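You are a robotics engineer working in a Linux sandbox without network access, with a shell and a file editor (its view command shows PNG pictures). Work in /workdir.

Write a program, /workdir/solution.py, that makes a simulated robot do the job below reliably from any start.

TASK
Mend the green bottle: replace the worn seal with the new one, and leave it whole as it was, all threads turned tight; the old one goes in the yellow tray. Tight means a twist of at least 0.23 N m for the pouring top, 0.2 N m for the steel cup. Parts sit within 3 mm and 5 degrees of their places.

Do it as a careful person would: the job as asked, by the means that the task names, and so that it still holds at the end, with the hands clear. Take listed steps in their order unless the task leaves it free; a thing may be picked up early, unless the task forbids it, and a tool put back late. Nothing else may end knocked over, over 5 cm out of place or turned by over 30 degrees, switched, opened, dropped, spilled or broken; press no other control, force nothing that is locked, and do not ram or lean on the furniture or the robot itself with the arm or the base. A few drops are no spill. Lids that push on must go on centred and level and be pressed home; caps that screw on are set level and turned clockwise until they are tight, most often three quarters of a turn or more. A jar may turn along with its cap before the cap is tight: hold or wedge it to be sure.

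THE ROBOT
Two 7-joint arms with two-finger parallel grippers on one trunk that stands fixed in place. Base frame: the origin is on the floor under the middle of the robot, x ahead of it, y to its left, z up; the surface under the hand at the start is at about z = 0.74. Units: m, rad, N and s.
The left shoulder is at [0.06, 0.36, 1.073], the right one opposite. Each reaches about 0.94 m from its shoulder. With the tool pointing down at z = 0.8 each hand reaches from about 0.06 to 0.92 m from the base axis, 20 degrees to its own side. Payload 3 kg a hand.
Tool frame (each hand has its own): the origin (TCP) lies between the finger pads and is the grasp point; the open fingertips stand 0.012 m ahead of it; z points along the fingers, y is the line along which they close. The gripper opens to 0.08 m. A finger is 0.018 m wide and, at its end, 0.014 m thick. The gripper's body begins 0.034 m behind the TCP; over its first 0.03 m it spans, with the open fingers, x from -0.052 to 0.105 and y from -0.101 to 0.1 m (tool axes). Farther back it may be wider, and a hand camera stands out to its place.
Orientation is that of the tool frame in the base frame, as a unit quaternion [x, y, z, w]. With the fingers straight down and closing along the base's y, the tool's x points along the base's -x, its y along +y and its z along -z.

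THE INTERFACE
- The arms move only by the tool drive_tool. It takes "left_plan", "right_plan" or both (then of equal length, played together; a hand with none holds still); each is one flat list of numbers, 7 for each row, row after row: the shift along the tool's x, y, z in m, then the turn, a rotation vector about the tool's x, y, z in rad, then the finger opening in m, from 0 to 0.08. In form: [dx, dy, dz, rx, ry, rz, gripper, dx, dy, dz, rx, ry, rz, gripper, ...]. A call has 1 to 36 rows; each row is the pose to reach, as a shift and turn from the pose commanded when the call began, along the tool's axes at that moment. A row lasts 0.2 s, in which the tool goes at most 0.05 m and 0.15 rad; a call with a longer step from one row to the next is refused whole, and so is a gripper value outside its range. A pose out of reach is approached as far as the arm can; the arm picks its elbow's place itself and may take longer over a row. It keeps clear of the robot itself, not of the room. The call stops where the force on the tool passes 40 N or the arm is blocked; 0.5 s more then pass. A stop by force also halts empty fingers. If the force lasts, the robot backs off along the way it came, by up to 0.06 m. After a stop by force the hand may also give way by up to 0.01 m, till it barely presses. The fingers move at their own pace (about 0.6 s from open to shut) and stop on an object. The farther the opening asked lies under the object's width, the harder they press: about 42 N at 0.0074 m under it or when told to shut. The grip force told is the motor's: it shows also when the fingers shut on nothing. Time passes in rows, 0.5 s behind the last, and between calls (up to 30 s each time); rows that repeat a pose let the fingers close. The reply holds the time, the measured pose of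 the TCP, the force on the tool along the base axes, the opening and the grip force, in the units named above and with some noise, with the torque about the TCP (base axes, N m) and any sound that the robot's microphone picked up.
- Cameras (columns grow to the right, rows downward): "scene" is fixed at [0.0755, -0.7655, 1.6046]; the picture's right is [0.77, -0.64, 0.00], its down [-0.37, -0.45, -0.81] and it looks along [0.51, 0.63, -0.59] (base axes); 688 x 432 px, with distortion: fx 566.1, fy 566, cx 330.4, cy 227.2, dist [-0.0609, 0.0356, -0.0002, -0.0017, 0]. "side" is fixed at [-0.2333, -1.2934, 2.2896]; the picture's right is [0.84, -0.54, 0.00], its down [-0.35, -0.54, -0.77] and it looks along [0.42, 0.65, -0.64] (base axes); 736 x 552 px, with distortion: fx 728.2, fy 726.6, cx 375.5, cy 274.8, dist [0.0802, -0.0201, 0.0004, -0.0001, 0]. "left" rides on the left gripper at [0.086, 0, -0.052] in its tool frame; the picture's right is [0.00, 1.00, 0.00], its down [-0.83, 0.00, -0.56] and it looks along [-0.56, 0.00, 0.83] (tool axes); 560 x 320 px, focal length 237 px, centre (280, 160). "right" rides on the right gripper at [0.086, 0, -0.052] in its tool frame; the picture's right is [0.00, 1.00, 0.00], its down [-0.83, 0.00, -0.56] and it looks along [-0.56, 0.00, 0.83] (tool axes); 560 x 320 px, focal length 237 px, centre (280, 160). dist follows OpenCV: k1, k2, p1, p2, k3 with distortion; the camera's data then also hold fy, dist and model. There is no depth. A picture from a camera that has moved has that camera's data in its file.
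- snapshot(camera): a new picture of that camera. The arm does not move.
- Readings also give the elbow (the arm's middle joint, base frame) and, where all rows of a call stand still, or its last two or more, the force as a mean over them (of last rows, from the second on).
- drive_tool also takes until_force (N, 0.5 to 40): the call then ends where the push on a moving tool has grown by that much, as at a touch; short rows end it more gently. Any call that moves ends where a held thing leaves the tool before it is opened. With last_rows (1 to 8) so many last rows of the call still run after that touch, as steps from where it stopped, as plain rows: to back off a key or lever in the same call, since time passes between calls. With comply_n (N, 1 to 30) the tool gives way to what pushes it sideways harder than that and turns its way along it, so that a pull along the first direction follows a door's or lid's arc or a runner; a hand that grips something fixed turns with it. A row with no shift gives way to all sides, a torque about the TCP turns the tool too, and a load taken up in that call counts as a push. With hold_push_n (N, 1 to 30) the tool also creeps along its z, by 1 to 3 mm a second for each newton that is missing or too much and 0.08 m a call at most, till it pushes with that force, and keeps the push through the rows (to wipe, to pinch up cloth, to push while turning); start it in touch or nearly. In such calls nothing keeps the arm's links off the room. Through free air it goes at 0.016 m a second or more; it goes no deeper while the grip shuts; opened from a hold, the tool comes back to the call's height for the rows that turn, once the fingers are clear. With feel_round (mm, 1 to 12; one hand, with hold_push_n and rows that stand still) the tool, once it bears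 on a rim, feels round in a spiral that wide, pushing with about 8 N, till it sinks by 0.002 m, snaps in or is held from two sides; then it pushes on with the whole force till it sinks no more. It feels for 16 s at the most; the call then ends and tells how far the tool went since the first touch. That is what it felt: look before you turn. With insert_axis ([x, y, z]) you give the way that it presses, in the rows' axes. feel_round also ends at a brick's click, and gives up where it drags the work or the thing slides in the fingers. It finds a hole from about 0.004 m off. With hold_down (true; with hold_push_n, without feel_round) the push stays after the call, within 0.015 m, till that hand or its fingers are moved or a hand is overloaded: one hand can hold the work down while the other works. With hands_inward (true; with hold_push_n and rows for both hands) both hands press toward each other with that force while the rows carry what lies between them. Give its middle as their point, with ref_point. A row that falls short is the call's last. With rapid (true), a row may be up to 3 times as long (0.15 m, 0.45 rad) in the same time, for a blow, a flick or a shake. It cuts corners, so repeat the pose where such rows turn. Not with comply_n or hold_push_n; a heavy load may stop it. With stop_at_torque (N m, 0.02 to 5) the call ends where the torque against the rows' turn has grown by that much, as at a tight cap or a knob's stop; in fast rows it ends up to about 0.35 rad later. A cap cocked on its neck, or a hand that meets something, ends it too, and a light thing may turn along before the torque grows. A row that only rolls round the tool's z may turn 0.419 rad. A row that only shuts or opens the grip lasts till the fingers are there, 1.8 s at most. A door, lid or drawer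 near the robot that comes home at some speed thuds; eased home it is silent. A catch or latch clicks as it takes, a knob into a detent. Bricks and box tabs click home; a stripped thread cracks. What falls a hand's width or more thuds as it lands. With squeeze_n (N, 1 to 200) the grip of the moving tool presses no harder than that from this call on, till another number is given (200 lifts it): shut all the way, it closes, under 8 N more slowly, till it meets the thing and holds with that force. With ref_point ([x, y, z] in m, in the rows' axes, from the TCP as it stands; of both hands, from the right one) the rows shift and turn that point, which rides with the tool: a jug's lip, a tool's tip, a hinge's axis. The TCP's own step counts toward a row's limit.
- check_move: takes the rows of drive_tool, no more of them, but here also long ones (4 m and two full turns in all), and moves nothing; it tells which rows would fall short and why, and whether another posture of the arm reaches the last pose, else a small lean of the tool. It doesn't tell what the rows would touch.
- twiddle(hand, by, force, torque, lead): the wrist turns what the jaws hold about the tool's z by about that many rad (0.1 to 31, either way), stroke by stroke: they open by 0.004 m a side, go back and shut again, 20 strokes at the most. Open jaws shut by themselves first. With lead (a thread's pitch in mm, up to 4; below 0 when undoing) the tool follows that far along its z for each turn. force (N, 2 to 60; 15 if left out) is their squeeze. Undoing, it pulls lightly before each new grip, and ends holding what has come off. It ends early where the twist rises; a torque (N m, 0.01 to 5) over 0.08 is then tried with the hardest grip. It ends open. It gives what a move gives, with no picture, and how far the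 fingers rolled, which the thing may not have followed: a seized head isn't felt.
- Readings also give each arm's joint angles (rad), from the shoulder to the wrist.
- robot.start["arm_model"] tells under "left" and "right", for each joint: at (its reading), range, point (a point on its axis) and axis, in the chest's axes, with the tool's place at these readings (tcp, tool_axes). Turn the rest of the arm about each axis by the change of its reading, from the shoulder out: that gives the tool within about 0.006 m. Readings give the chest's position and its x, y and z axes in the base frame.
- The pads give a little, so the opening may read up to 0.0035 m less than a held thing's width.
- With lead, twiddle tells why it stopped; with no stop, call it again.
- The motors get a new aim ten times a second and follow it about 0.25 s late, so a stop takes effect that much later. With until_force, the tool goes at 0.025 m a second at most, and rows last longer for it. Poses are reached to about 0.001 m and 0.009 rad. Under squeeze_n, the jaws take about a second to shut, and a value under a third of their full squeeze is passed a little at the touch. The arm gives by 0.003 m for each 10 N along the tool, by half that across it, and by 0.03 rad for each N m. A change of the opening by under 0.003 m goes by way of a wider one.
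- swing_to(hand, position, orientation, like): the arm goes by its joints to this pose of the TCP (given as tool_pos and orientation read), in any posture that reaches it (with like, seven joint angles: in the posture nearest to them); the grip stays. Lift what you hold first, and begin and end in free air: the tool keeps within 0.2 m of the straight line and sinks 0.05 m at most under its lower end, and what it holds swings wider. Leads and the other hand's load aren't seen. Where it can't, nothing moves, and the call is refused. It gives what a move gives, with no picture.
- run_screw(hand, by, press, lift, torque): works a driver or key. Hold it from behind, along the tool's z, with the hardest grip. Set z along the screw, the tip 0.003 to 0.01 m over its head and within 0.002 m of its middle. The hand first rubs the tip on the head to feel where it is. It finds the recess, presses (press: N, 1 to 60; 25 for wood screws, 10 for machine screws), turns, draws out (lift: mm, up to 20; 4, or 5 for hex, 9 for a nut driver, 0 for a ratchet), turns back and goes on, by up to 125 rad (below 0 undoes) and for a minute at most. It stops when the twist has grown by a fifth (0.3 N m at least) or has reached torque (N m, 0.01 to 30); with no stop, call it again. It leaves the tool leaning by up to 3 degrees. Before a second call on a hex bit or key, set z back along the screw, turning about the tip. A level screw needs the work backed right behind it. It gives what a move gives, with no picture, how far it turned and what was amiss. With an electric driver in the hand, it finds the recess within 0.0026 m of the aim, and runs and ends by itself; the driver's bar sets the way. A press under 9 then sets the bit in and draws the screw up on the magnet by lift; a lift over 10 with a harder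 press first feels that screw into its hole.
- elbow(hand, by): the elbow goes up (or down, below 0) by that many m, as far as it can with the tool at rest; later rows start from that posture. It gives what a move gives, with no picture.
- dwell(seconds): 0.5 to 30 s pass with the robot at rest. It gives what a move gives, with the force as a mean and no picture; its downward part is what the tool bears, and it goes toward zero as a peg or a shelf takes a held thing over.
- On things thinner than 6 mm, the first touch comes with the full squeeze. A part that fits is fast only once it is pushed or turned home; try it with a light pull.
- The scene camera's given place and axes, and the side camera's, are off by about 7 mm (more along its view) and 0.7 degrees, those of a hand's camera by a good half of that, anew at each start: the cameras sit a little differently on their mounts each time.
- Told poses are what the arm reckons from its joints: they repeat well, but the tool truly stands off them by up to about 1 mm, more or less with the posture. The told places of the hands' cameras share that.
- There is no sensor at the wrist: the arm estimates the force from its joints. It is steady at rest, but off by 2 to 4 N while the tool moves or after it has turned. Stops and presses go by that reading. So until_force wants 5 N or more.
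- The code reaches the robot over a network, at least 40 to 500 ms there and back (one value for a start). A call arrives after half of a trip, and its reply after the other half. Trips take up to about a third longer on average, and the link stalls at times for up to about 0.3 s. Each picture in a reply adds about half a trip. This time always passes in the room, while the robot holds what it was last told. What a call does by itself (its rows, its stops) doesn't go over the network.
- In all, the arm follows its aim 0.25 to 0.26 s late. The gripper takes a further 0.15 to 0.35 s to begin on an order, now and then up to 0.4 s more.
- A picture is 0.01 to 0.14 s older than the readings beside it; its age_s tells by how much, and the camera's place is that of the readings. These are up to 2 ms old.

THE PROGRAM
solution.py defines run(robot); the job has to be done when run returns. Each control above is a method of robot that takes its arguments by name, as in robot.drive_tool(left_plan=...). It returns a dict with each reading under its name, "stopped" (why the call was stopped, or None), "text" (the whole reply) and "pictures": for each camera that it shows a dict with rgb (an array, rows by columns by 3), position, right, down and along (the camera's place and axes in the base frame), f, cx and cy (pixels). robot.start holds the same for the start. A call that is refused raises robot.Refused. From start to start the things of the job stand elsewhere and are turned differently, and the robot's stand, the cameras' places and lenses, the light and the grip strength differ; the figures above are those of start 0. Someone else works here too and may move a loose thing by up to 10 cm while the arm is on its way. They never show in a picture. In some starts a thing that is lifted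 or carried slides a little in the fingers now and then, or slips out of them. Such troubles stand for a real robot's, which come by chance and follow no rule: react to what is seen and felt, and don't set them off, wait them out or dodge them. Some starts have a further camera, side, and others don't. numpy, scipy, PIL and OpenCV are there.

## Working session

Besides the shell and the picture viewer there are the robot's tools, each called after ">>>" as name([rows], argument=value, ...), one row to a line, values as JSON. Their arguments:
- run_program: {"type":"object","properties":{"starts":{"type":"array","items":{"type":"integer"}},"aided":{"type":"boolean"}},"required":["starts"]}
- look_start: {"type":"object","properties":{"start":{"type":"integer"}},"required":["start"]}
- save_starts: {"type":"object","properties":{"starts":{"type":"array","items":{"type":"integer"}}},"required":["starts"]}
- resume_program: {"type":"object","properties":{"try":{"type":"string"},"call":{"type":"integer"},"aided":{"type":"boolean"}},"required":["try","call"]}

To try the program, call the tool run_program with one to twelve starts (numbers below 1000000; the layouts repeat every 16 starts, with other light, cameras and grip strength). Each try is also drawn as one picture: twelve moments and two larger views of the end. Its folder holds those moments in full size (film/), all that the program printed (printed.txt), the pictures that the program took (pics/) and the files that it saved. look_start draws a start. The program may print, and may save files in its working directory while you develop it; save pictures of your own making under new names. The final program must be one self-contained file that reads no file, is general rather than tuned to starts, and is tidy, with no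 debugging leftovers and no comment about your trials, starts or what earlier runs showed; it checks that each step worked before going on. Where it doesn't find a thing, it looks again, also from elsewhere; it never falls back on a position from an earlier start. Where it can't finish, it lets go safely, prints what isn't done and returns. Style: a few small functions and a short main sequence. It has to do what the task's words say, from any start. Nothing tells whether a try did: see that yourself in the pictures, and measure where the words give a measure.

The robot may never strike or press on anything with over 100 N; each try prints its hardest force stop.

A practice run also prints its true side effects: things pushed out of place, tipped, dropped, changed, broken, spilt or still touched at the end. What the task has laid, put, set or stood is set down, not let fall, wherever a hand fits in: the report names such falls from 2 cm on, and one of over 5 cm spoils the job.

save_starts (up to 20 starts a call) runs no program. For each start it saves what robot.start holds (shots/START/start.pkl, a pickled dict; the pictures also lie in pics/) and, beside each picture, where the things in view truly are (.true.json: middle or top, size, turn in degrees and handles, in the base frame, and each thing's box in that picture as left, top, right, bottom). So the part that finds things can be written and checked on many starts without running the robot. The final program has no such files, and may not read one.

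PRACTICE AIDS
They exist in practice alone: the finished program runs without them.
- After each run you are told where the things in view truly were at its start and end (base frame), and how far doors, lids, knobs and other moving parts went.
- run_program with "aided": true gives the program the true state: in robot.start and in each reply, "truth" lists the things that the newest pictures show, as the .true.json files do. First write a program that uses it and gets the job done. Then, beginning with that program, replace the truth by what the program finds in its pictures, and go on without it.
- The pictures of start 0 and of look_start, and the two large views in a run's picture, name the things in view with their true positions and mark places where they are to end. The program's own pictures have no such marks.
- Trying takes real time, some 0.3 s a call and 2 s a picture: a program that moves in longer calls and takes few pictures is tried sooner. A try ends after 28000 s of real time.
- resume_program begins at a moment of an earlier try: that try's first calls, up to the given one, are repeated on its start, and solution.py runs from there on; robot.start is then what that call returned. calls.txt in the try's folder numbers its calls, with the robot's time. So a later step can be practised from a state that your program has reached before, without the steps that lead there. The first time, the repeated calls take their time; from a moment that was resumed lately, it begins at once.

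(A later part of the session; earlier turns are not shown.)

>>> run_program(starts=[16,17,18,19,20,21,23,24,26,27,28,29], aided=true)

```text
start 16: the program ran to its end; ended at 53 s after 52 calls; force stops 0; side effects: none; picture: runs/013_start16/film.png
truly, at the start (base frame, m): vacuum bottle middle [0.599, 0.134, 0.808], turned -84.0 degrees; new seal middle [0.695, -0.121, 0.75], turned -10.0 degrees; steel cup middle [0.599, 0.134, 0.881], turned -84.0 degrees; scrap tray top [0.724, 0.285, 0.744], turned -94.0 degrees; seal card middle [0.643, -0.109, 0.743], turned -79.0 degrees; yellow baby t-shirt middle [0.723, -0.379, 0.763], its own corners (two of the hem, then the upper outer ends) [[0.779, -0.428, 0.775], [0.627, -0.43, 0.742], [0.709, -0.284, 0.741], [0.798, -0.411, 0.767]], the middle of its top edge [0.79, -0.425, 0.742], 25% lying open; leaflet middle [0.897, -0.023, 0.873], turned -86.0 degrees; yellow tray middle [0.724, 0.285, 0.751], turned -94.0 degrees; red baby t-shirt middle [0.723, 0.567, 0.76], its own corners (two of the hem, then the upper outer ends) [[0.679, 0.588, 0.741], [0.711, 0.585, 0.742], [0.661, 0.598, 0.743], [0.753, 0.513, 0.741]], the middle of its top edge [0.73, 0.636, 0.742], 28% lying open
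truly, at the end (base frame, m): vacuum bottle middle [0.599, 0.134, 0.808], turned -84.0 degrees; new seal middle [0.695, -0.121, 0.75], turned -10.0 degrees; steel cup middle [0.599, 0.134, 0.881], turned -84.0 degrees; scrap tray top [0.724, 0.285, 0.744], turned -94.0 degrees; yellow baby t-shirt middle [0.723, -0.379, 0.763], its own corners (two of the hem, then the upper outer ends) [[0.779, -0.428, 0.775], [0.627, -0.43, 0.742], [0.709, -0.284, 0.741], [0.798, -0.411, 0.767]], the middle of its top edge [0.79, -0.425, 0.742], 25% lying open; red baby t-shirt middle [0.723, 0.567, 0.76], its own corners (two of the hem, then the upper outer ends) [[0.679, 0.588, 0.741], [0.711, 0.585, 0.742], [0.661, 0.598, 0.743], [0.753, 0.513, 0.741]], the middle of its top edge [0.73, 0.636, 0.742], 28% lying open

start 17: the program ran to its end; ended at 58 s after 52 calls; force stops 0; side effects: none; picture: runs/013_start17/film.png
truly, at the start (base frame, m): vacuum bottle middle [0.563, -0.156, 0.808], turned -46.0 degrees; new seal middle [0.75, -0.247, 0.745], turned -149.0 degrees; steel cup middle [0.563, -0.156, 0.881], turned -46.0 degrees; scrap tray top [0.644, -0.007, 0.744], turned -146.0 degrees; yellow tray middle [0.644, -0.007, 0.751], turned -146.0 degrees; seal card middle [0.635, -0.299, 0.743], turned -83.0 degrees
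truly, at the end (base frame, m): vacuum bottle middle [0.563, -0.156, 0.808], turned -46.0 degrees; new seal middle [0.75, -0.247, 0.745], turned -149.0 degrees; steel cup middle [0.563, -0.156, 0.881], turned -46.0 degrees; scrap tray top [0.644, -0.007, 0.744], turned -146.0 degrees; seal card middle [0.635, -0.299, 0.743], turned -83.0 degrees; red baby t-shirt middle [0.723, 0.367, 0.76], its own corners (two of the hem, then the upper outer ends) [[0.679, 0.388, 0.741], [0.711, 0.385, 0.742], [0.661, 0.398, 0.743], [0.754, 0.313, 0.741]], the middle of its top edge [0.73, 0.436, 0.742], 28% lying open; yellow baby t-shirt middle [0.723, -0.579, 0.763], its own corners (two of the hem, then the upper outer ends) [[0.779, -0.628, 0.775], [0.627, -0.63, 0.742], [0.709, -0.484, 0.741], [0.798, -0.611, 0.767]], the middle of its top edge [0.79, -0.625, 0.742], 25% lying open

start 18: the program ran to its end; ended at 41 s after 33 calls; force stops 0; side effects: none; picture: runs/013_start18/film.png
truly, at the start (base frame, m): vacuum bottle middle [0.717, 0.1, 0.808], turned -154.0 degrees; new seal middle [0.841, 0.01, 0.745], turned 128.0 degrees; steel cup middle [0.717, 0.1, 0.881], turned -154.0 degrees; scrap tray top [0.813, 0.246, 0.744], turned -79.0 degrees; yellow tray middle [0.813, 0.246, 0.751], turned -79.0 degrees
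truly, at the end (base frame, m): vacuum bottle middle [0.717, 0.1, 0.808], turned -154.0 degrees; new seal middle [0.841, 0.01, 0.745], turned 128.0 degrees; steel cup middle [0.717, 0.1, 0.881], turned -154.0 degrees; scrap tray top [0.813, 0.246, 0.744], turned -79.0 degrees

start 19: the program ran to its end; ended at 55 s after 52 calls; force stops 0; side effects: none; picture: runs/013_start19/film.png
truly, at the start (base frame, m): vacuum bottle middle [0.677, -0.126, 0.808], turned -80.0 degrees; new seal middle [0.695, -0.391, 0.745], turned -71.0 degrees; steel cup middle [0.677, -0.126, 0.881], turned -80.0 degrees; scrap tray top [0.685, 0.09, 0.744], turned -87.0 degrees; seal card middle [0.716, -0.275, 0.743], turned -74.0 degrees; yellow tray middle [0.685, 0.09, 0.751], turned -87.0 degrees
truly, at the end (base frame, m): vacuum bottle middle [0.677, -0.126, 0.808], turned -80.0 degrees; new seal middle [0.695, -0.391, 0.745], turned -71.0 degrees; steel cup middle [0.677, -0.126, 0.881], turned -80.0 degrees; scrap tray top [0.685, 0.09, 0.744], turned -87.0 degrees

start 20: the program ran to its end; ended at 66 s after 52 calls; force stops 0; side effects: none; picture: runs/013_start20/film.png
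truly, at the start (base frame, m): vacuum bottle middle [0.565, -0.084, 0.808], turned -72.0 degrees; new seal middle [0.684, -0.124, 0.745], turned -178.0 degrees; steel cup middle [0.565, -0.084, 0.881], turned -72.0 degrees; scrap tray top [0.698, -0.013, 0.744], turned -176.0 degrees; seal card middle [0.692, -0.229, 0.743], turned -93.0 degrees; yellow tray middle [0.698, -0.013, 0.751], turned -176.0 degrees; yellow baby t-shirt middle [0.723, -0.529, 0.763], its own corners (two of the hem, then the upper outer ends) [[0.779, -0.578, 0.775], [0.627, -0.58, 0.742], [0.709, -0.434, 0.741], [0.798, -0.561, 0.767]], the middle of its top edge [0.79, -0.575, 0.742], 25% lying open
truly, at the end (base frame, m): vacuum bottle middle [0.565, -0.084, 0.808], turned -72.0 degrees; new seal middle [0.684, -0.124, 0.745], turned -178.0 degrees; steel cup middle [0.565, -0.084, 0.881], turned -72.0 degrees; scrap tray top [0.698, -0.013, 0.744], turned -176.0 degrees; yellow baby t-shirt middle [0.723, -0.529, 0.763], its own corners (two of the hem, then the upper outer ends) [[0.779, -0.578, 0.775], [0.627, -0.58, 0.742], [0.709, -0.434, 0.741], [0.798, -0.561, 0.767]], the middle of its top edge [0.79, -0.575, 0.742], 25% lying open

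start 21: the program ran to its end; ended at 60 s after 52 calls; force stops 0; side effects: none; picture: runs/013_start21/film.png
truly, at the start (base frame, m): vacuum bottle middle [0.648, -0.043, 0.808], turned -64.0 degrees; new seal middle [0.715, -0.311, 0.745], turned 12.0 degrees; steel cup middle [0.648, -0.043, 0.881], turned -64.0 degrees; scrap tray top [0.671, 0.165, 0.744], turned -67.0 degrees; yellow baby t-shirt middle [0.723, -0.479, 0.763], its own corners (two of the hem, then the upper outer ends) [[0.779, -0.528, 0.775], [0.627, -0.53, 0.742], [0.709, -0.384, 0.741], [0.798, -0.511, 0.767]], the middle of its top edge [0.79, -0.525, 0.742], 25% lying open; yellow tray middle [0.671, 0.165, 0.751], turned -67.0 degrees; seal card middle [0.637, -0.166, 0.743], turned -97.0 degrees; leaflet middle [0.887, 0.013, 0.873], turned -88.0 degrees; red baby t-shirt middle [0.723, 0.467, 0.76], its own corners (two of the hem, then the upper outer ends) [[0.679, 0.488, 0.741], [0.711, 0.485, 0.742], [0.661, 0.498, 0.743], [0.754, 0.413, 0.741]], the middle of its top edge [0.73, 0.536, 0.742], 28% lying open
truly, at the end (base frame, m): vacuum bottle middle [0.648, -0.043, 0.808], turned -64.0 degrees; new seal middle [0.715, -0.311, 0.745], turned 12.0 degrees; steel cup middle [0.648, -0.043, 0.881], turned -64.0 degrees; scrap tray top [0.671, 0.165, 0.744], turned -67.0 degrees; yellow baby t-shirt middle [0.723, -0.479, 0.763], its own corners (two of the hem, then the upper outer ends) [[0.779, -0.528, 0.775], [0.627, -0.53, 0.742], [0.709, -0.384, 0.741], [0.798, -0.511, 0.767]], the middle of its top edge [0.79, -0.525, 0.742], 25% lying open; red baby t-shirt middle [0.723, 0.467, 0.76], its own corners (two of the hem, then the upper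 outer ends) [[0.679, 0.488, 0.741], [0.711, 0.485, 0.742], [0.661, 0.498, 0.743], [0.754, 0.413, 0.741]], the middle of its top edge [0.73, 0.536, 0.742], 28% lying open

start 23: the program ran to its end; ended at 69 s after 52 calls; force stops 0; side effects: none; picture: runs/013_start23/film.png
truly, at the start (base frame, m): vacuum bottle middle [0.741, 0.053, 0.808], turned -50.0 degrees; new seal middle [0.583, -0.045, 0.745], turned -92.0 degrees; steel cup middle [0.741, 0.053, 0.881], turned -50.0 degrees; scrap tray top [0.662, 0.213, 0.744], turned -84.0 degrees; seal card middle [0.67, -0.161, 0.743], turned -116.0 degrees; leaflet middle [0.909, 0.06, 0.873], turned -86.0 degrees; yellow tray middle [0.662, 0.213, 0.751], turned -84.0 degrees; red baby t-shirt middle [0.723, 0.517, 0.76], its own corners (two of the hem, then the upper outer ends) [[0.679, 0.538, 0.741], [0.711, 0.534, 0.742], [0.661, 0.547, 0.743], [0.754, 0.463, 0.741]], the middle of its top edge [0.731, 0.586, 0.742], 28% lying open; yellow baby t-shirt middle [0.723, -0.43, 0.763], its own corners (two of the hem, then the upper outer ends) [[0.779, -0.478, 0.775], [0.627, -0.48, 0.742], [0.709, -0.334, 0.741], [0.798, -0.461, 0.767]], the middle of its top edge [0.789, -0.475, 0.742], 25% lying open
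truly, at the end (base frame, m): vacuum bottle middle [0.741, 0.053, 0.808], turned -50.0 degrees; new seal middle [0.583, -0.045, 0.745], turned -92.0 degrees; steel cup middle [0.741, 0.053, 0.881], turned -50.0 degrees; scrap tray top [0.662, 0.213, 0.744], turned -84.0 degrees; leaflet middle [0.909, 0.06, 0.873], turned -86.0 degrees; yellow tray middle [0.662, 0.213, 0.751], turned -84.0 degrees; seal card middle [0.67, -0.161, 0.743], turned -116.0 degrees; red baby t-shirt middle [0.723, 0.517, 0.76], its own corners (two of the hem, then the upper outer ends) [[0.679, 0.538, 0.741], [0.711, 0.534, 0.742], [0.661, 0.547, 0.743], [0.754, 0.463, 0.741]], the middle of its top edge [0.731, 0.586, 0.742], 28% lying open

start 24: the program ran to its end; ended at 38 s after 33 calls; force stops 0; side effects: none; picture: runs/013_start24/film.png
truly, at the start (base frame, m): vacuum bottle middle [0.77, 0.065, 0.808], turned -51.0 degrees; new seal middle [0.788, -0.198, 0.751], turned -151.0 degrees; steel cup middle [0.77, 0.065, 0.881], turned -51.0 degrees; scrap tray top [0.771, 0.193, 0.744], turned -90.0 degrees; seal card middle [0.751, -0.2, 0.743], turned -111.0 degrees
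truly, at the end (base frame, m): vacuum bottle middle [0.77, 0.065, 0.808], turned -51.0 degrees; new seal middle [0.788, -0.198, 0.751], turned -151.0 degrees; steel cup middle [0.77, 0.065, 0.881], turned -51.0 degrees; scrap tray top [0.771, 0.193, 0.744], turned -90.0 degrees

start 26: the program ran to its end; ended at 68 s after 52 calls; force stops 0; side effects: none; picture: runs/013_start26/film.png
truly, at the start (base frame, m): vacuum bottle middle [0.591, 0.067, 0.808], turned -123.0 degrees; new seal middle [0.736, 0.017, 0.745], turned -147.0 degrees; steel cup middle [0.591, 0.067, 0.881], turned -123.0 degrees; scrap tray top [0.662, 0.198, 0.744], turned -100.0 degrees; seal card middle [0.696, -0.199, 0.743], turned -90.0 degrees; leaflet middle [0.894, -0.06, 0.873], turned -92.0 degrees; yellow tray middle [0.662, 0.198, 0.751], turned -100.0 degrees; red baby t-shirt middle [0.723, 0.467, 0.76], its own corners (two of the hem, then the upper outer ends) [[0.679, 0.488, 0.741], [0.711, 0.485, 0.742], [0.661, 0.498, 0.743], [0.754, 0.413, 0.741]], the middle of its top edge [0.73, 0.536, 0.742], 28% lying open
truly, at the end (base frame, m): vacuum bottle middle [0.591, 0.067, 0.808], turned -123.0 degrees; new seal middle [0.736, 0.017, 0.745], turned -147.0 degrees; steel cup middle [0.591, 0.067, 0.881], turned -123.0 degrees; scrap tray top [0.662, 0.198, 0.744], turned -100.0 degrees; yellow baby t-shirt middle [0.723, -0.479, 0.763], its own corners (two of the hem, then the upper outer ends) [[0.779, -0.528, 0.775], [0.627, -0.53, 0.742], [0.709, -0.384, 0.741], [0.798, -0.511, 0.767]], the middle of its top edge [0.79, -0.525, 0.742], 25% lying open

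start 27: the program ran to its end; ended at 65 s after 52 calls; force stops 0; side effects: none; picture: runs/013_start27/film.png
truly, at the start (base frame, m): vacuum bottle middle [0.644, -0.071, 0.808], turned -95.0 degrees; new seal middle [0.78, -0.002, 0.745], turned -176.0 degrees; steel cup middle [0.644, -0.071, 0.881], turned -95.0 degrees; scrap tray top [0.695, 0.124, 0.744], turned -125.0 degrees; yellow tray middle [0.695, 0.124, 0.751], turned -125.0 degrees; red baby t-shirt middle [0.773, 0.417, 0.76], its own corners (two of the hem, then the upper outer ends) [[0.729, 0.438, 0.741], [0.761, 0.434, 0.742], [0.711, 0.447, 0.743], [0.804, 0.363, 0.741]], the middle of its top edge [0.781, 0.486, 0.742], 28% lying open; seal card middle [0.699, -0.23, 0.743], turned -92.0 degrees
truly, at the end (base frame, m): vacuum bottle middle [0.644, -0.071, 0.808], turned -95.0 degrees; new seal middle [0.78, -0.002, 0.745], turned -176.0 degrees; steel cup middle [0.644, -0.071, 0.881], turned -95.0 degrees; scrap tray top [0.695, 0.124, 0.744], turned -125.0 degrees

start 28: the program ran to its end; ended at 36 s after 33 calls; force stops 0; side effects: none; picture: runs/013_start28/film.png
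truly, at the start (base frame, m): vacuum bottle middle [0.735, 0.092, 0.808], turned -163.0 degrees; new seal middle [0.702, -0.164, 0.751], turned 79.0 degrees; steel cup middle [0.735, 0.092, 0.881], turned -163.0 degrees; scrap tray top [0.766, 0.234, 0.744], turned -88.0 degrees; seal card middle [0.74, -0.174, 0.743], turned -61.0 degrees
truly, at the end (base frame, m): vacuum bottle middle [0.735, 0.092, 0.808], turned -163.0 degrees; new seal middle [0.702, -0.164, 0.751], turned 79.0 degrees; steel cup middle [0.735, 0.092, 0.881], turned -163.0 degrees; scrap tray top [0.766, 0.234, 0.744], turned -88.0 degrees

start 29: the program ran to its end; ended at 58 s after 52 calls; force stops 0; side effects: none; picture: runs/013_start29/film.png
truly, at the start (base frame, m): vacuum bottle middle [0.706, 0.011, 0.808], turned -30.0 degrees; new seal middle [0.749, -0.117, 0.745], turned 86.0 degrees; steel cup middle [0.706, 0.011, 0.881], turned -30.0 degrees; scrap tray top [0.626, 0.137, 0.744], turned -81.0 degrees; seal card middle [0.632, -0.259, 0.743], turned -95.0 degrees; yellow tray middle [0.626, 0.137, 0.751], turned -81.0 degrees; leaflet middle [0.899, -0.149, 0.873], turned -90.0 degrees; yellow baby t-shirt middle [0.723, -0.529, 0.763], its own corners (two of the hem, then the upper outer ends) [[0.779, -0.578, 0.775], [0.627, -0.58, 0.742], [0.709, -0.434, 0.741], [0.798, -0.561, 0.767]], the middle of its top edge [0.79, -0.575, 0.742], 25% lying open
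truly, at the end (base frame, m): vacuum bottle middle [0.706, 0.011, 0.808], turned -30.0 degrees; new seal middle [0.749, -0.117, 0.745], turned 86.0 degrees; steel cup middle [0.706, 0.011, 0.881], turned -30.0 degrees; scrap tray top [0.626, 0.137, 0.744], turned -81.0 degrees; seal card middle [0.632, -0.259, 0.743], turned -95.0 degrees; yellow baby t-shirt middle [0.723, -0.529, 0.763], its own corners (two of the hem, then the upper outer ends) [[0.779, -0.578, 0.775], [0.627, -0.58, 0.742], [0.709, -0.434, 0.741], [0.798, -0.561, 0.767]], the middle of its top edge [0.79, -0.575, 0.742], 25% lying open
```

```bash
cd /workdir && cat > dev/data.py <<'E'
import json,os,glob,cv2,numpy as np
from scipy.spatial.transform import Rotation as Rot
np.set_printoptions(precision=4,suppress=True,linewidth=170)
def pic(path):
    d=json.load(open(path[:-4]+'.json')); d['rgb']=cv2.imread(path)[...,::-1].copy(); d['path']=path; return d
def load(run,tags=None,hand=None):
    m=json.load(open(run+'/meta.json')); fs=sorted(f for f in glob.glob(run+'/pics/*.png') if not os.path.basename(f).startswith('000'))
    assert len(m)==len(fs),(run,len(m),len(fs))
    out=[]
    for a,f in zip(m,fs):
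        if (tags is None or any(a['tag'].startswith(t) for t in tags)) and hand in(None,a['hand']):
            a['pic']=pic(f); a['p']=np.array(a['p']); a['R']=Rot.from_quat(a['q']); out.append(a)
    return out
def start_pic(run,hand): return pic(run+'/pics/000_%s.png'%hand)
def tile(ims,cols,path,scale=1):
    ims=[cv2.resize(i,None,fx=scale,fy=scale,interpolation=cv2.INTER_AREA if scale<1 else cv2.INTER_CUBIC) for i in ims]
    while len(ims)%cols: ims.append(np.zeros_like(ims[0]))
    cv2.imwrite(path,np.vstack([np.hstack(ims[i:i+cols]) for i in range(0,len(ims),cols)])[...,::-1])
E
cat > /tmp/z.py <<'E'
import sys; sys.path.insert(0,'dev')
from data import *
ims=[]
for s in (16,19,23,27):
    d=load('runs/013_start%d'%s,['cal'],'left')
    ims+=[d[i]['pic']['rgb'][40:300,150:410] for i in(0,1,2,6,7)]
tile(ims,5,'/tmp/z.png')
E
python3 /tmp/z.py
```

```text
(no output)
```

View /tmp/z.png

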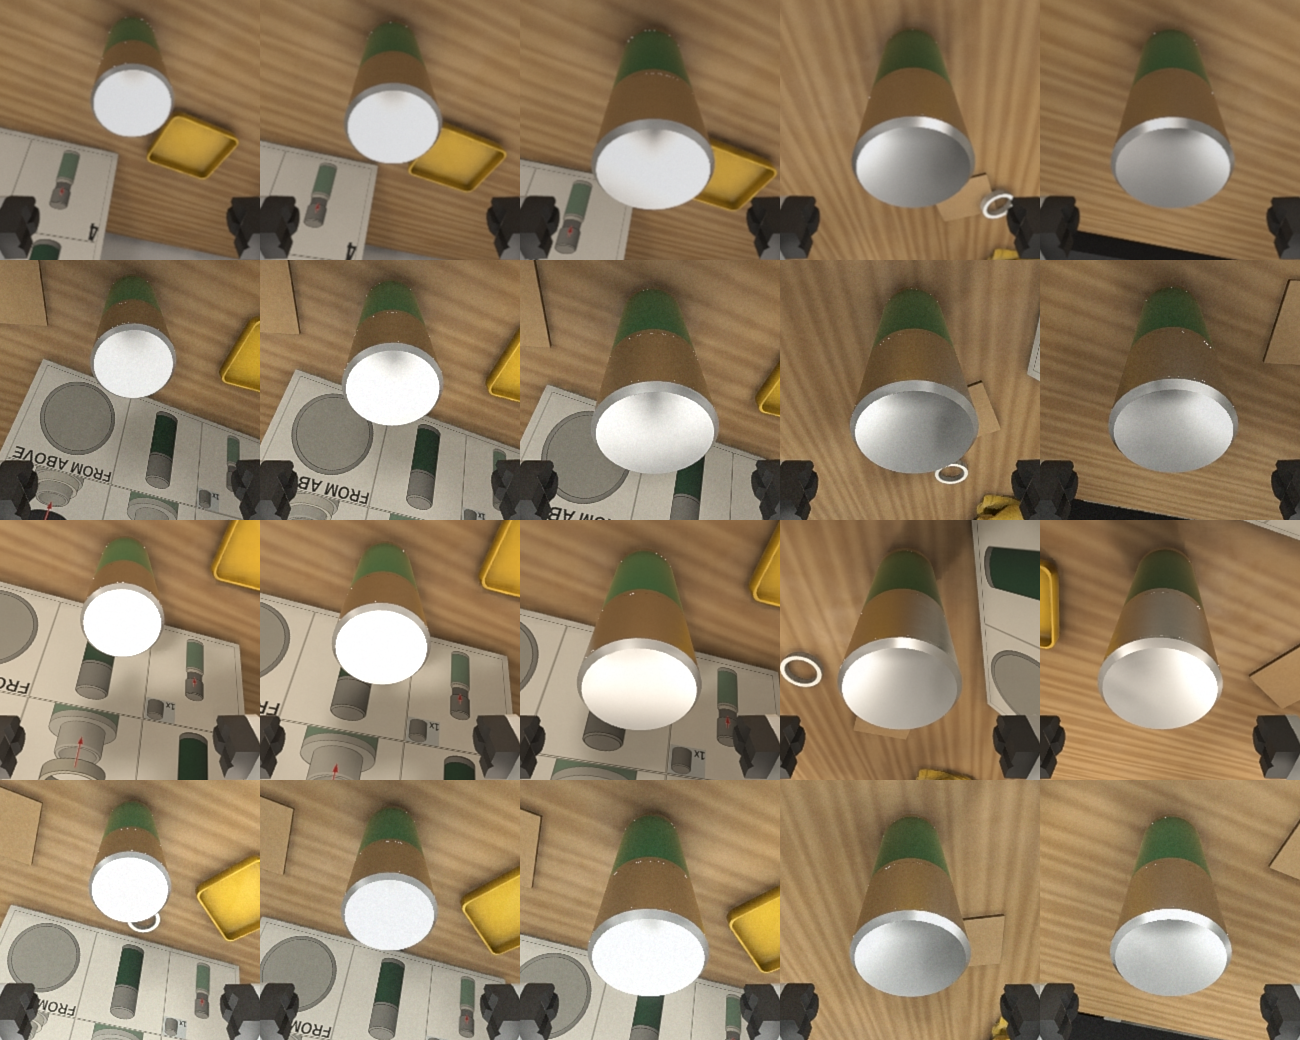

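```bash
cd /workdir && cat > dev/ba.py <<'E'
"""offline: least-squares edge fitting with free geometry"""
import sys; sys.path.insert(0,'dev')
from data import *
from scipy.optimize import least_squares
from scipy.ndimage import map_coordinates
class Cam:
    def __init__(s,p):
        s.A=np.array([p[k] for k in('right','down','along')]); s.o=np.array(p['position']); s.f=p['f']; s.c=np.array([p['cx'],p['cy']])-0.5
        u,_,vt=np.linalg.svd(s.A); s.A=u@vt
        im=cv2.GaussianBlur(p['rgb'].astype(np.float32),(0,0),0.8); s.im=im/(cv2.GaussianBlur(im.mean(2),(0,0),15)[...,None]+10); s.rgb=p['rgb']
    def eye(s,cal): return s.o+cal[:3]@s.A
    def proj(s,P,cal):
        L=(P-s.eye(cal))@s.A.T; L=Rot.from_rotvec(cal[3:]).apply(L.reshape(-1,3)).reshape(L.shape)
        return L[...,:2]/L[...,2:]*s.f+s.c
    def samp(s,uv): return np.stack([map_coordinates(s.im[...,k],[uv[...,1],uv[...,0]],order=1,mode='nearest') for k in range(3)],-1)
    def search(s,px,rng):
        t=np.gradient(px,axis=-2); n=t[...,::-1]*[1,-1]; n/=np.linalg.norm(n,axis=-1,keepdims=True)+1e-9
        px=px.reshape(-1,2); n=n.reshape(-1,2); d=np.arange(-rng,rng+.01,0.1)
        q=px[:,None]+d[None,:,None]*n[:,None]
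        g=np.linalg.norm(s.samp(q+0.8*n[:,None])-s.samp(q-0.8*n[:,None]),axis=-1)
        k=(g*np.exp(-0.5*(d/rng)**2*0.5)).argmax(1)
        for _ in range(12):
            i=np.arange(len(k)); k2=np.clip(k+np.sign(g[i,np.minimum(k+1,len(d)-1)]-g[i,np.maximum(k-1,0)]).astype(int),0,len(d)-1); k=np.where(g[i,k2]>g[i,k],k2,k)
        G=g[np.arange(len(k)),k]; ok=(k>0)&(k<len(d)-1)&(px[:,0]>2)&(px[:,0]<557)&(px[:,1]>2)&(px[:,1]<317)
        return px+d[k][:,None]*n,n,np.clip(G/0.25,0,1)*ok
def lathe(c,eye,specs,axis=(0,0,1),n=17):
    """specs: (r,z0,z1,u0,u1)"""
    a=np.array(axis,float); d=eye-c; d=d-a*(d@a); D=np.linalg.norm(d); e1=d/D; e2=np.cross(a,e1); out=[]
    for r,z0,z1,u0,u1 in specs:
        al=np.arccos(min(r/D,1)); u=np.linspace(u0,u1,n); z=np.linspace(z0,z1,n)
        u=np.where(u>2,u-4,u); ang=np.sign(u)*np.where(abs(u)<=1,abs(u)*al,al+(abs(u)-1)*(np.pi-al))
        out.append(c+r*(np.cos(ang)[:,None]*e1+np.sin(ang)[:,None]*e2)+z[:,None]*a)
    return np.array(out)
def fit(cams,model,x0,prior,ranges=(8,5,3,2,1.5,1.5)):
    """model(x,i)->pixels (curves,n,2); prior(x)->residuals"""
    x=np.array(x0,float)
    for rng in ranges:
        obs=[c.search(model(x,i),rng) for i,c in enumerate(cams)]
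        def res(x): return np.concatenate([((model(x,i).reshape(-1,2)-q)*n).sum(1)*w for i,(q,n,w) in enumerate(obs)]+[prior(x)])
        r=least_squares(res,x,loss='soft_l1',f_scale=0.3,x_scale=1e-3,max_nfev=12); x=r.x
    return x,np.median(abs(r.fun))
def draw(rgb,px,k=3,box=None):
    im=cv2.resize((255*(rgb/255.)**0.7).astype('uint8'),None,fx=k,fy=k,interpolation=cv2.INTER_CUBIC)
    for p in px.reshape(-1,2):
        if np.all(np.isfinite(p)) and abs(p).max()<2000: cv2.circle(im,tuple(int(round(v)) for v in (p+0.5)*k-0.5),1,(255,0,255),-1)
    return im if box is None else im[box[1]*k:box[3]*k,box[0]*k:box[2]*k]
E
cat > dev/ba_cup.py <<'E'
from ba import *
import pickle
def cupspec(g): return [(g[0],0.906,0.906,-1,1),(g[0],0.906,0.906,1.05,2.95),(0.03,g[1],g[1],-1,1),(0.03,g[2],g[2],-.9,.9),(0.03,0.76,0.84,1,1),(0.03,0.76,0.84,-1,-1)]
out={}
for run in sorted(glob.glob('runs/013_*')):
  for hand in('left','right'):
    d=load(run,['cal'],hand)
    if not d: continue
    cams=[Cam(a['pic']) for a in d]; c=np.array(d[0]['truth']['vacuum bottle']['centre'])[:2]
    def model(x,i): return cams[i].proj(lathe(np.r_[x[6:8],x[11]],cams[i].eye(x[:6]),cupspec(x[8:11])),x[:6])
    x0=np.r_[np.zeros(6),c,0.027,0.903,0.845,0]
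    def prior(x): return np.r_[(x[:3])/0.01,x[3:6]/0.007,(x[6:8]-c)/0.003,(x[8:11]-x0[8:11])/0.002,x[11]/0.0003]
    x,_=fit(cams,model,x0,lambda x:np.r_[prior(x),(x[8:12]-x0[8:12])/1e-5,x[3:6]/1e-3],(14,10,6))
    x,e=fit(cams,model,x,prior,(3,2,1.5,1.5))
    print(run[-7:],hand,'t',x[:3]*1e3,'r',np.degrees(x[3:6]).round(2),'dc',(x[6:8]-c)*1e3,'geo',x[8:],'res %.2f'%e,flush=True); out[run,hand]=x
pickle.dump(out,open('dev/ba_cup.pkl','wb'))
tile([draw(cams[i].rgb,model(x,i),3,(180,50,380,280)) for i in(2,6)],2,'/tmp/z.png')
E
time PYTHONPATH=dev OMP_NUM_THREADS=1 python3 dev/ba_cup.py
```

```text
Traceback (most recent call last):
  File "/workdir/dev/ba_cup.py", line 1, in <module>
    from ba import *
  File "/workdir/dev/ba.py", line 3, in <module>
    from data import *
  File "/workdir/dev/data.py", line 1, in <module>
    import json,os,glob,cv2,numpy as np
ModuleNotFoundError: No module named 'cv2'

real	0m0.048s
user	0m0.039s
sys	0m0.008s
```

```bash
cd /workdir && echo $PYTHONPATH; time OMP_NUM_THREADS=1 python3 dev/ba_cup.py
```

```text
start16 left t [-1.5251 -0.4415  1.47  ] r [-0.12  0.01 -0.04] dc [ 1.2589 -0.3808] geo [0.0275 0.9018 0.8467 0.    ] res 0.25
start16 right t [-4.76    0.1215 -8.3113] r [-0.14 -0.05  0.02] dc [-0.1225 -1.1722] geo [ 0.0272  0.9026  0.8477 -0.    ] res 0.20
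start17 left t [-0.6667 -2.3453 -7.5818] r [-0.09  0.21  0.16] dc [0.5688 0.1135] geo [ 0.0274  0.902   0.8467 -0.    ] res 0.22
start17 right t [ 2.1626 -2.0421 -3.923 ] r [-0.2   0.42  0.07] dc [ 1.0111 -0.1505] geo [ 0.0273  0.9022  0.8474 -0.    ] res 0.21
start18 left t [  3.2439  -5.2429 -10.3409] r [-0.22 -0.09 -0.05] dc [ 0.1319 -0.5404] geo [ 0.0275  0.9018  0.8467 -0.    ] res 0.21
start19 left t [-2.1683 -0.2713  6.1663] r [-0.21 -0.08 -0.04] dc [0.0683 0.4772] geo [0.0271 0.9026 0.8475 0.    ] res 0.26
start19 right t [0.6835 4.914  8.3577] r [-0.2  -0.11 -0.11] dc [0.6248 1.3718] geo [0.0272 0.9023 0.8473 0.    ] res 0.20
start20 left t [ 2.1362 -0.9296 -1.4006] r [-0.38  0.1   0.06] dc [0.5048 0.8178] geo [ 0.0275  0.9018  0.8473 -0.    ] res 0.22
start20 right t [ 0.9592  0.3623 -3.252 ] r [ 0.12  0.01 -0.  ] dc [ 0.7547 -0.0647] geo [ 0.0274  0.9021  0.8475 -0.    ] res 0.26
start21 left t [2.2994 0.2324 5.1054] r [-0.18  0.67  0.09] dc [-0.0799  0.4728] geo [0.0272 0.9025 0.8477 0.    ] res 0.24
start21 right t [-3.1464 -5.2024  1.0388] r [ 0.21 -0.03  0.  ] dc [-0.0849  2.6628] geo [ 0.0272  0.9026  0.8478 -0.    ] res 0.25
start23 left t [4.6997 0.5451 2.8037] r [-0.32 -0.1  -0.07] dc [ 0.0486 -0.442 ] geo [ 0.0273  0.9023  0.8482 -0.    ] res 0.20
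start23 right t [-0.4167  3.1497  3.2615] r [0.5  0.19 0.14] dc [-1.112  -0.2193] geo [0.0272 0.9025 0.8485 0.    ] res 0.16
start24 left t [-1.1219  2.5708 -2.207 ] r [ 0.23 -0.29 -0.01] dc [-0.2248  0.428 ] geo [ 0.0274  0.902   0.8473 -0.    ] res 0.22
start26 left t [-3.4311 -3.5255  3.3973] r [-0.06  0.26  0.26] dc [0.7219 0.3254] geo [0.0273 0.9023 0.8475 0.    ] res 0.26
start26 right t [-1.6503 -0.6389  4.9037] r [ 0.04 -0.15 -0.02] dc [-0.7172  0.6676] geo [0.0272 0.9024 0.8477 0.    ] res 0.21
start27 left t [ 0.9533 -4.3319 -0.6098] r [-0.18  0.39  0.24] dc [0.6269 0.0906] geo [0.0273 0.9023 0.8476 0.    ] res 0.21
start27 right t [ 1.815   2.9589 -8.4169] r [ 0.02 -0.03  0.03] dc [1.6587 0.4485] geo [ 0.0272  0.9025  0.8476 -0.    ] res 0.20
start28 left t [ 1.0318 -2.7981 -5.0818] r [-0.06 -0.01 -0.04] dc [-0.0725 -0.4791] geo [0.0275 0.902  0.8473 0.    ] res 0.20
start29 left t [ 2.9054 -2.9737  9.4549] r [0.11 0.25 0.32] dc [0.8111 0.4486] geo [0.0272 0.9027 0.8482 0.    ] res 0.26
start29 right t [3.3077 2.9423 0.4714] r [0.08 0.4  0.18] dc [ 2.8484 -1.1846] geo [ 0.0272  0.9025  0.8477 -0.    ] res 0.26
real	0m39.272s
user	0m38.962s
sys	0m0.208s
```

```bash
cd /workdir && cat > dev/ba_pad.py <<'E'
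from ba import *
import pickle
cal=pickle.load(open('dev/ba_cup.pkl','rb'))
# rectify the plane x=+0.009 (y,z) and the plane z=-0.008 (y,x)
acc=[]
for (run,hand),x in cal.items():
    d=load(run,['survey'],hand)[1]; c=Cam(d['pic']); row=[]
    for sgn in(1,-1):
        y,z=np.meshgrid(np.arange(0.032,0.060,0.00005),np.arange(0.016,-0.026,-0.00005))
        P=np.stack([0*y+0.009,sgn*y,z],-1); W=d['R'].apply(P.reshape(-1,3)).reshape(P.shape)+d['p']
        row.append(c.samp(c.proj(W,x[:6])))
    acc.append(np.hstack(row))
m=np.mean(acc,0); im=np.clip((m/1.6)**0.7*255,0,255).astype('uint8')
for k in range(0,im.shape[0],40): im[k,::6]=(255,0,255); cv2.putText(im,'%d'%round(16-k/20),(0,k),0,0.4,(255,0,0))
for k in range(0,im.shape[1],40): im[::6,k]=(255,0,255); cv2.putText(im,'%d'%round(32+k%560/20),(k,835),0,0.4,(255,0,0))
tile([im],1,'/tmp/z.png')
E
OMP_NUM_THREADS=1 python3 dev/ba_pad.py
```

```text
(no output)
```

View /tmp/z.png

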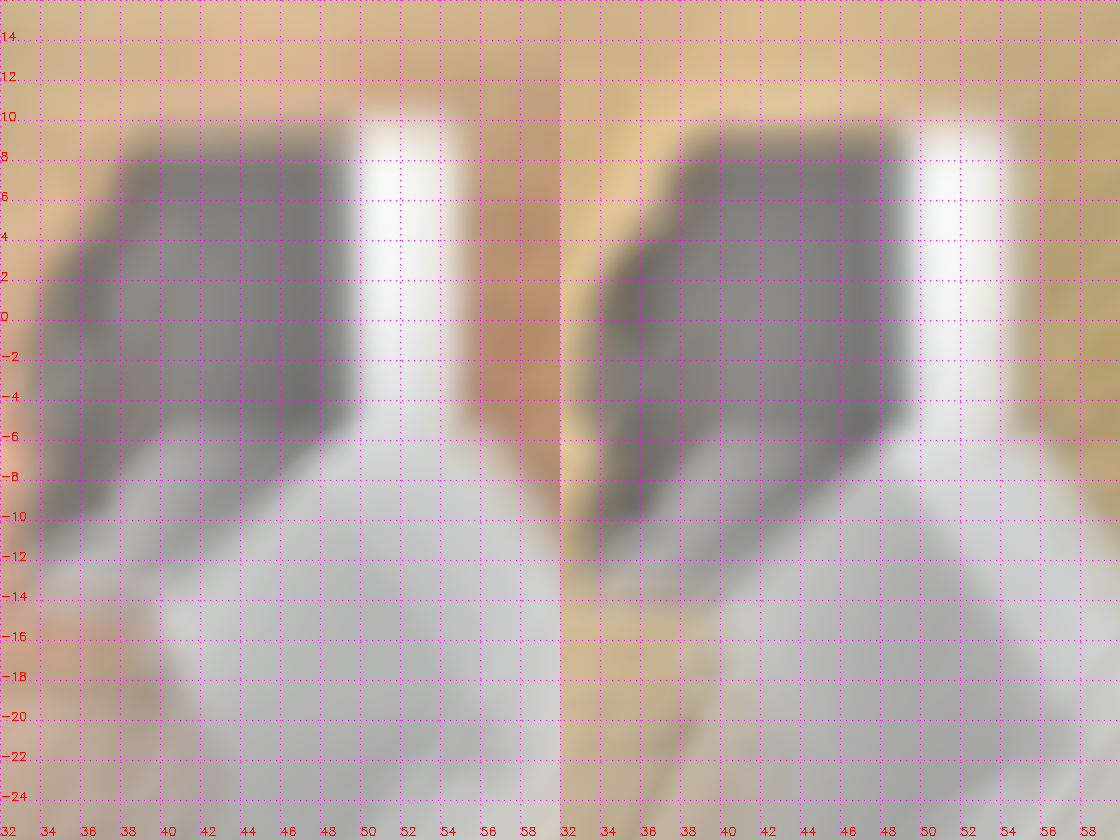

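```bash
cd /workdir && cat > dev/vis.py <<'E'
import math
import cv2
import numpy as np
from scipy.spatial.transform import Rotation

UP = np.array([0.0, 0.0, 1.0])
TABLE = 0.74
RANDOM = np.random.default_rng(0)

PLAIN = (0, 0, 0)
PALE = (-2.5, 0, 2.5)
DARK = (-0.6, -0.6, -0.6)
GREEN = (-2, 2, 0)
RED = (1.5, -1.5, 0)


def unit(v):
    return v / (np.linalg.norm(v, axis=-1, keepdims=True) + 1e-9)


class View:
    def __init__(self, picture, mount_error=np.zeros(3)):
        self.axes = np.array([picture[k] for k in ("right", "down", "along")])
        self.eye = np.array(picture["position"]) + mount_error
        self.focal = picture["f"]
        self.centre = np.array([picture["cx"], picture["cy"]]) - 0.5
        rgb = cv2.GaussianBlur(picture["rgb"].astype(np.float32), (0, 0), 0.8) + 6
        self.logs = np.log(rgb)
        self.shade = rgb / cv2.GaussianBlur(rgb.mean(axis=2), (0, 0), 15)[..., None]

    def project(self, points):
        local = ((points - self.eye) @ self.axes.T).astype(np.float32)
        scale = self.focal / np.maximum(local[..., 2:], 0.005)
        return local[..., :2] * scale + self.centre.astype(np.float32), scale

    def sample(self, image, pixels):
        rows = np.ascontiguousarray(pixels).reshape(len(pixels), -1, 2)
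        values = cv2.remap(image, rows, None, cv2.INTER_LINEAR, borderValue=(math.nan,) * 3)
        return values.reshape(pixels.shape[:-1] + image.shape[2:])

    def steps(self, image, curves, reach):
        pixels, scale = self.project(curves)
        along = np.gradient(pixels, axis=-2)
        across = unit(along)[..., ::-1] * np.float32([1, -1]) * np.maximum(reach * scale, 1)
        step = self.sample(image, pixels + across) - self.sample(image, pixels - across)
        return np.nan_to_num(step), np.linalg.norm(along, axis=-1)

    def likeness(self, curves, tints, reach):
        used = tints.any(axis=1)
        step, length = self.steps(self.logs, curves[:, used], reach)
        match = np.clip(np.einsum("ncpk,ck->ncp", step, tints[used]), -1, 1)
        return (match * length).sum(axis=(1, 2)) / (length.sum(axis=(1, 2)) + 1e-9)

    def sharpness(self, curves, reach=0):
        step, length = self.steps(self.shade, curves, reach)
        match = np.tanh(np.linalg.norm(step, axis=-1) / 0.6)
        return (match * length).sum(axis=(1, 2)) / (length.sum(axis=(1, 2)) + 1e-9)


def climb(score, mean, spread):
    """Cross-entropy search: score(trials, reach) is raised while the trials and the reach shrink."""
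    cover = spread.T @ spread
    for count, reach in [(3000, 0.003), (800, 0.002), (500, 0.0015), (400, 0.001)] + [(300, 0)] * 6:
        trials = RANDOM.multivariate_normal(mean, cover, count, method="svd")
        best = trials[np.argsort(score(trials, reach))[-30:]]
        mean, cover = best.mean(axis=0), 1.3 * np.cov(best.T) + 0.1 * cover
    return mean


PAD_EDGES = np.array([  # ends of the edges of a finger pad, in mm from the middle of its face
    [(9, 8.5, 9.6), (9, 0, 9.6)], [(9, 9.4, -4), (9, 9.4, 8.5)], [(-9, 0, 0), (-9, 0, -5)],
    [(-7, 9.4, -5.3), (7, 9.4, -5.3)], [(9, 1, -5.3), (9, 8, -5.3)], [(9, 14.7, -4), (9, 14.7, 8)]]) / 1000
PAD_TINTS = np.array([DARK] * 3 + [PLAIN] * 3)


def mount_error(shots, width):
    edge = np.linspace(PAD_EDGES[:, 0], PAD_EDGES[:, 1], 9, axis=1) + [0, width / 2, 0]
    curves = np.concatenate([edge, edge[:, ::-1] * [1, -1, 1]])
    tints = np.concatenate([PAD_TINTS] * 2)

    def score(errors, reach):
        total = 0
        for view, place, turn in shots:
            seen = (curves - errors[:, None, None]) @ turn.as_matrix().T + place
            total += view.likeness(seen, tints, reach) if reach > 0.001 else view.sharpness(seen, reach)
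        return total
    return climb(score, np.zeros(3), 0.005 * np.eye(3))
E
cat > dev/t_pad.py <<'E'
from ba import *
import pickle,time,vis
cal=pickle.load(open('dev/ba_cup.pkl','rb')); D=[]; ims=[]
for (run,hand),x in cal.items():
    d=load(run,['survey'],hand); t=time.time()
    e=vis.mount_error([(vis.View(a['pic']),a['p'],a['R']) for a in d],0.08); t=time.time()-t
    c=Cam(d[1]['pic']); a=d[1]
    # scene calibration expressed as the shift that maps the TCP alike
    L=(a['p']-c.eye(x[:6]))@c.A.T; L2=Rot.from_rotvec(x[3:6]).apply(L); ref=a['R'].inv().apply((x[:3]+L-L2)@c.A)
    print(run[-7:],hand,e*1e3,(e-ref)*1e3,'%.1fs'%t); D.append(e-ref)
    edge=np.linspace(vis.PAD_EDGES[:,0],vis.PAD_EDGES[:,1],9,axis=1)+[0,0.04,0]; cur=edge*[1,-1,1]-e
    if len(ims)<8: ims.append(draw(c.rgb,c.proj(cur@a['R'].as_matrix().T+a['p'],np.zeros(6)),4,(125,215,205,300)))
print(np.mean(D,0)*1e3,np.std(D,0)*1e3); tile(ims,4,'/tmp/z.png')
E
OMP_NUM_THREADS=1 python3 dev/t_pad.py
```

```text
start16 left [-0.2655 -1.209   2.0902] [0.0918 0.3657 0.4492] 0.5s
start16 right [ 5.0238 -3.2871 -7.3423] [ 0.3443  1.3965 -0.6087] 0.4s
start17 left [ 5.7383 -1.0731 -4.1356] [-0.5447 -0.1658  0.6805] 0.3s
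start17 right [ 4.9427  1.3159 -1.6444] [ 0.8573 -0.197   0.1601] 0.3s
start18 left [ 9.8093  3.6703 -4.2691] [-0.5558  0.3114  0.9724] 0.3s
start19 left [-2.8721 -2.2816  4.8195] [ 0.2014 -0.2035 -0.7409] 0.3s
start19 right [-6.9478 -0.4565  4.1128] [ 1.6512 -1.2268 -0.3045] 0.3s
start20 left [ 1.8029  2.1074 -0.0708] [-0.1014  0.0922 -0.0157] 0.4s
start20 right [ 2.3381  1.8682 -3.4867] [ 0.9242  0.9207 -0.416 ] 0.4s
start21 left [-3.3181  1.1158  3.805 ] [-0.4239 -0.2445 -0.5288] 0.4s
start21 right [ 3.5712 -4.6118  2.6504] [ 0.0191 -1.507  -0.7864] 0.4s
start23 left [-1.7837  5.3584  1.9013] [-0.0268  0.5558 -0.5854] 0.4s
start23 right [-5.6745 -0.1298 -1.3031] [-0.8008  0.504  -1.5216] 0.4s
start24 left [-1.4498 -1.2086 -3.4631] [-0.3435 -0.5461  0.1529] 0.4s
start26 left [ 0.56   -3.9534  4.7073] [-0.4884 -0.3282 -0.2044] 0.3s
start26 right [-2.9705 -2.1694  3.9615] [-0.7033 -0.7261 -0.3872] 0.3s
start27 left [ 4.2014 -0.2028  1.8141] [ 0.1198 -0.7113 -0.3838] 0.3s
start27 right [ 3.9515  0.9354 -8.5765] [ 1.7025 -0.9379  0.0835] 0.3s
start28 left [ 5.1557  0.6197 -2.3539] [-0.0771 -0.3927  0.1733] 0.3s
start29 left [-2.2618  2.3196  8.6341] [ 0.6964 -0.4812 -0.6744] 0.3s
start29 right [-0.4406  2.8769 -2.1238] [ 2.3272  0.0848 -0.7204] 0.3s
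[ 0.2319 -0.1637 -0.2479] [0.8299 0.6794 0.5546]
```

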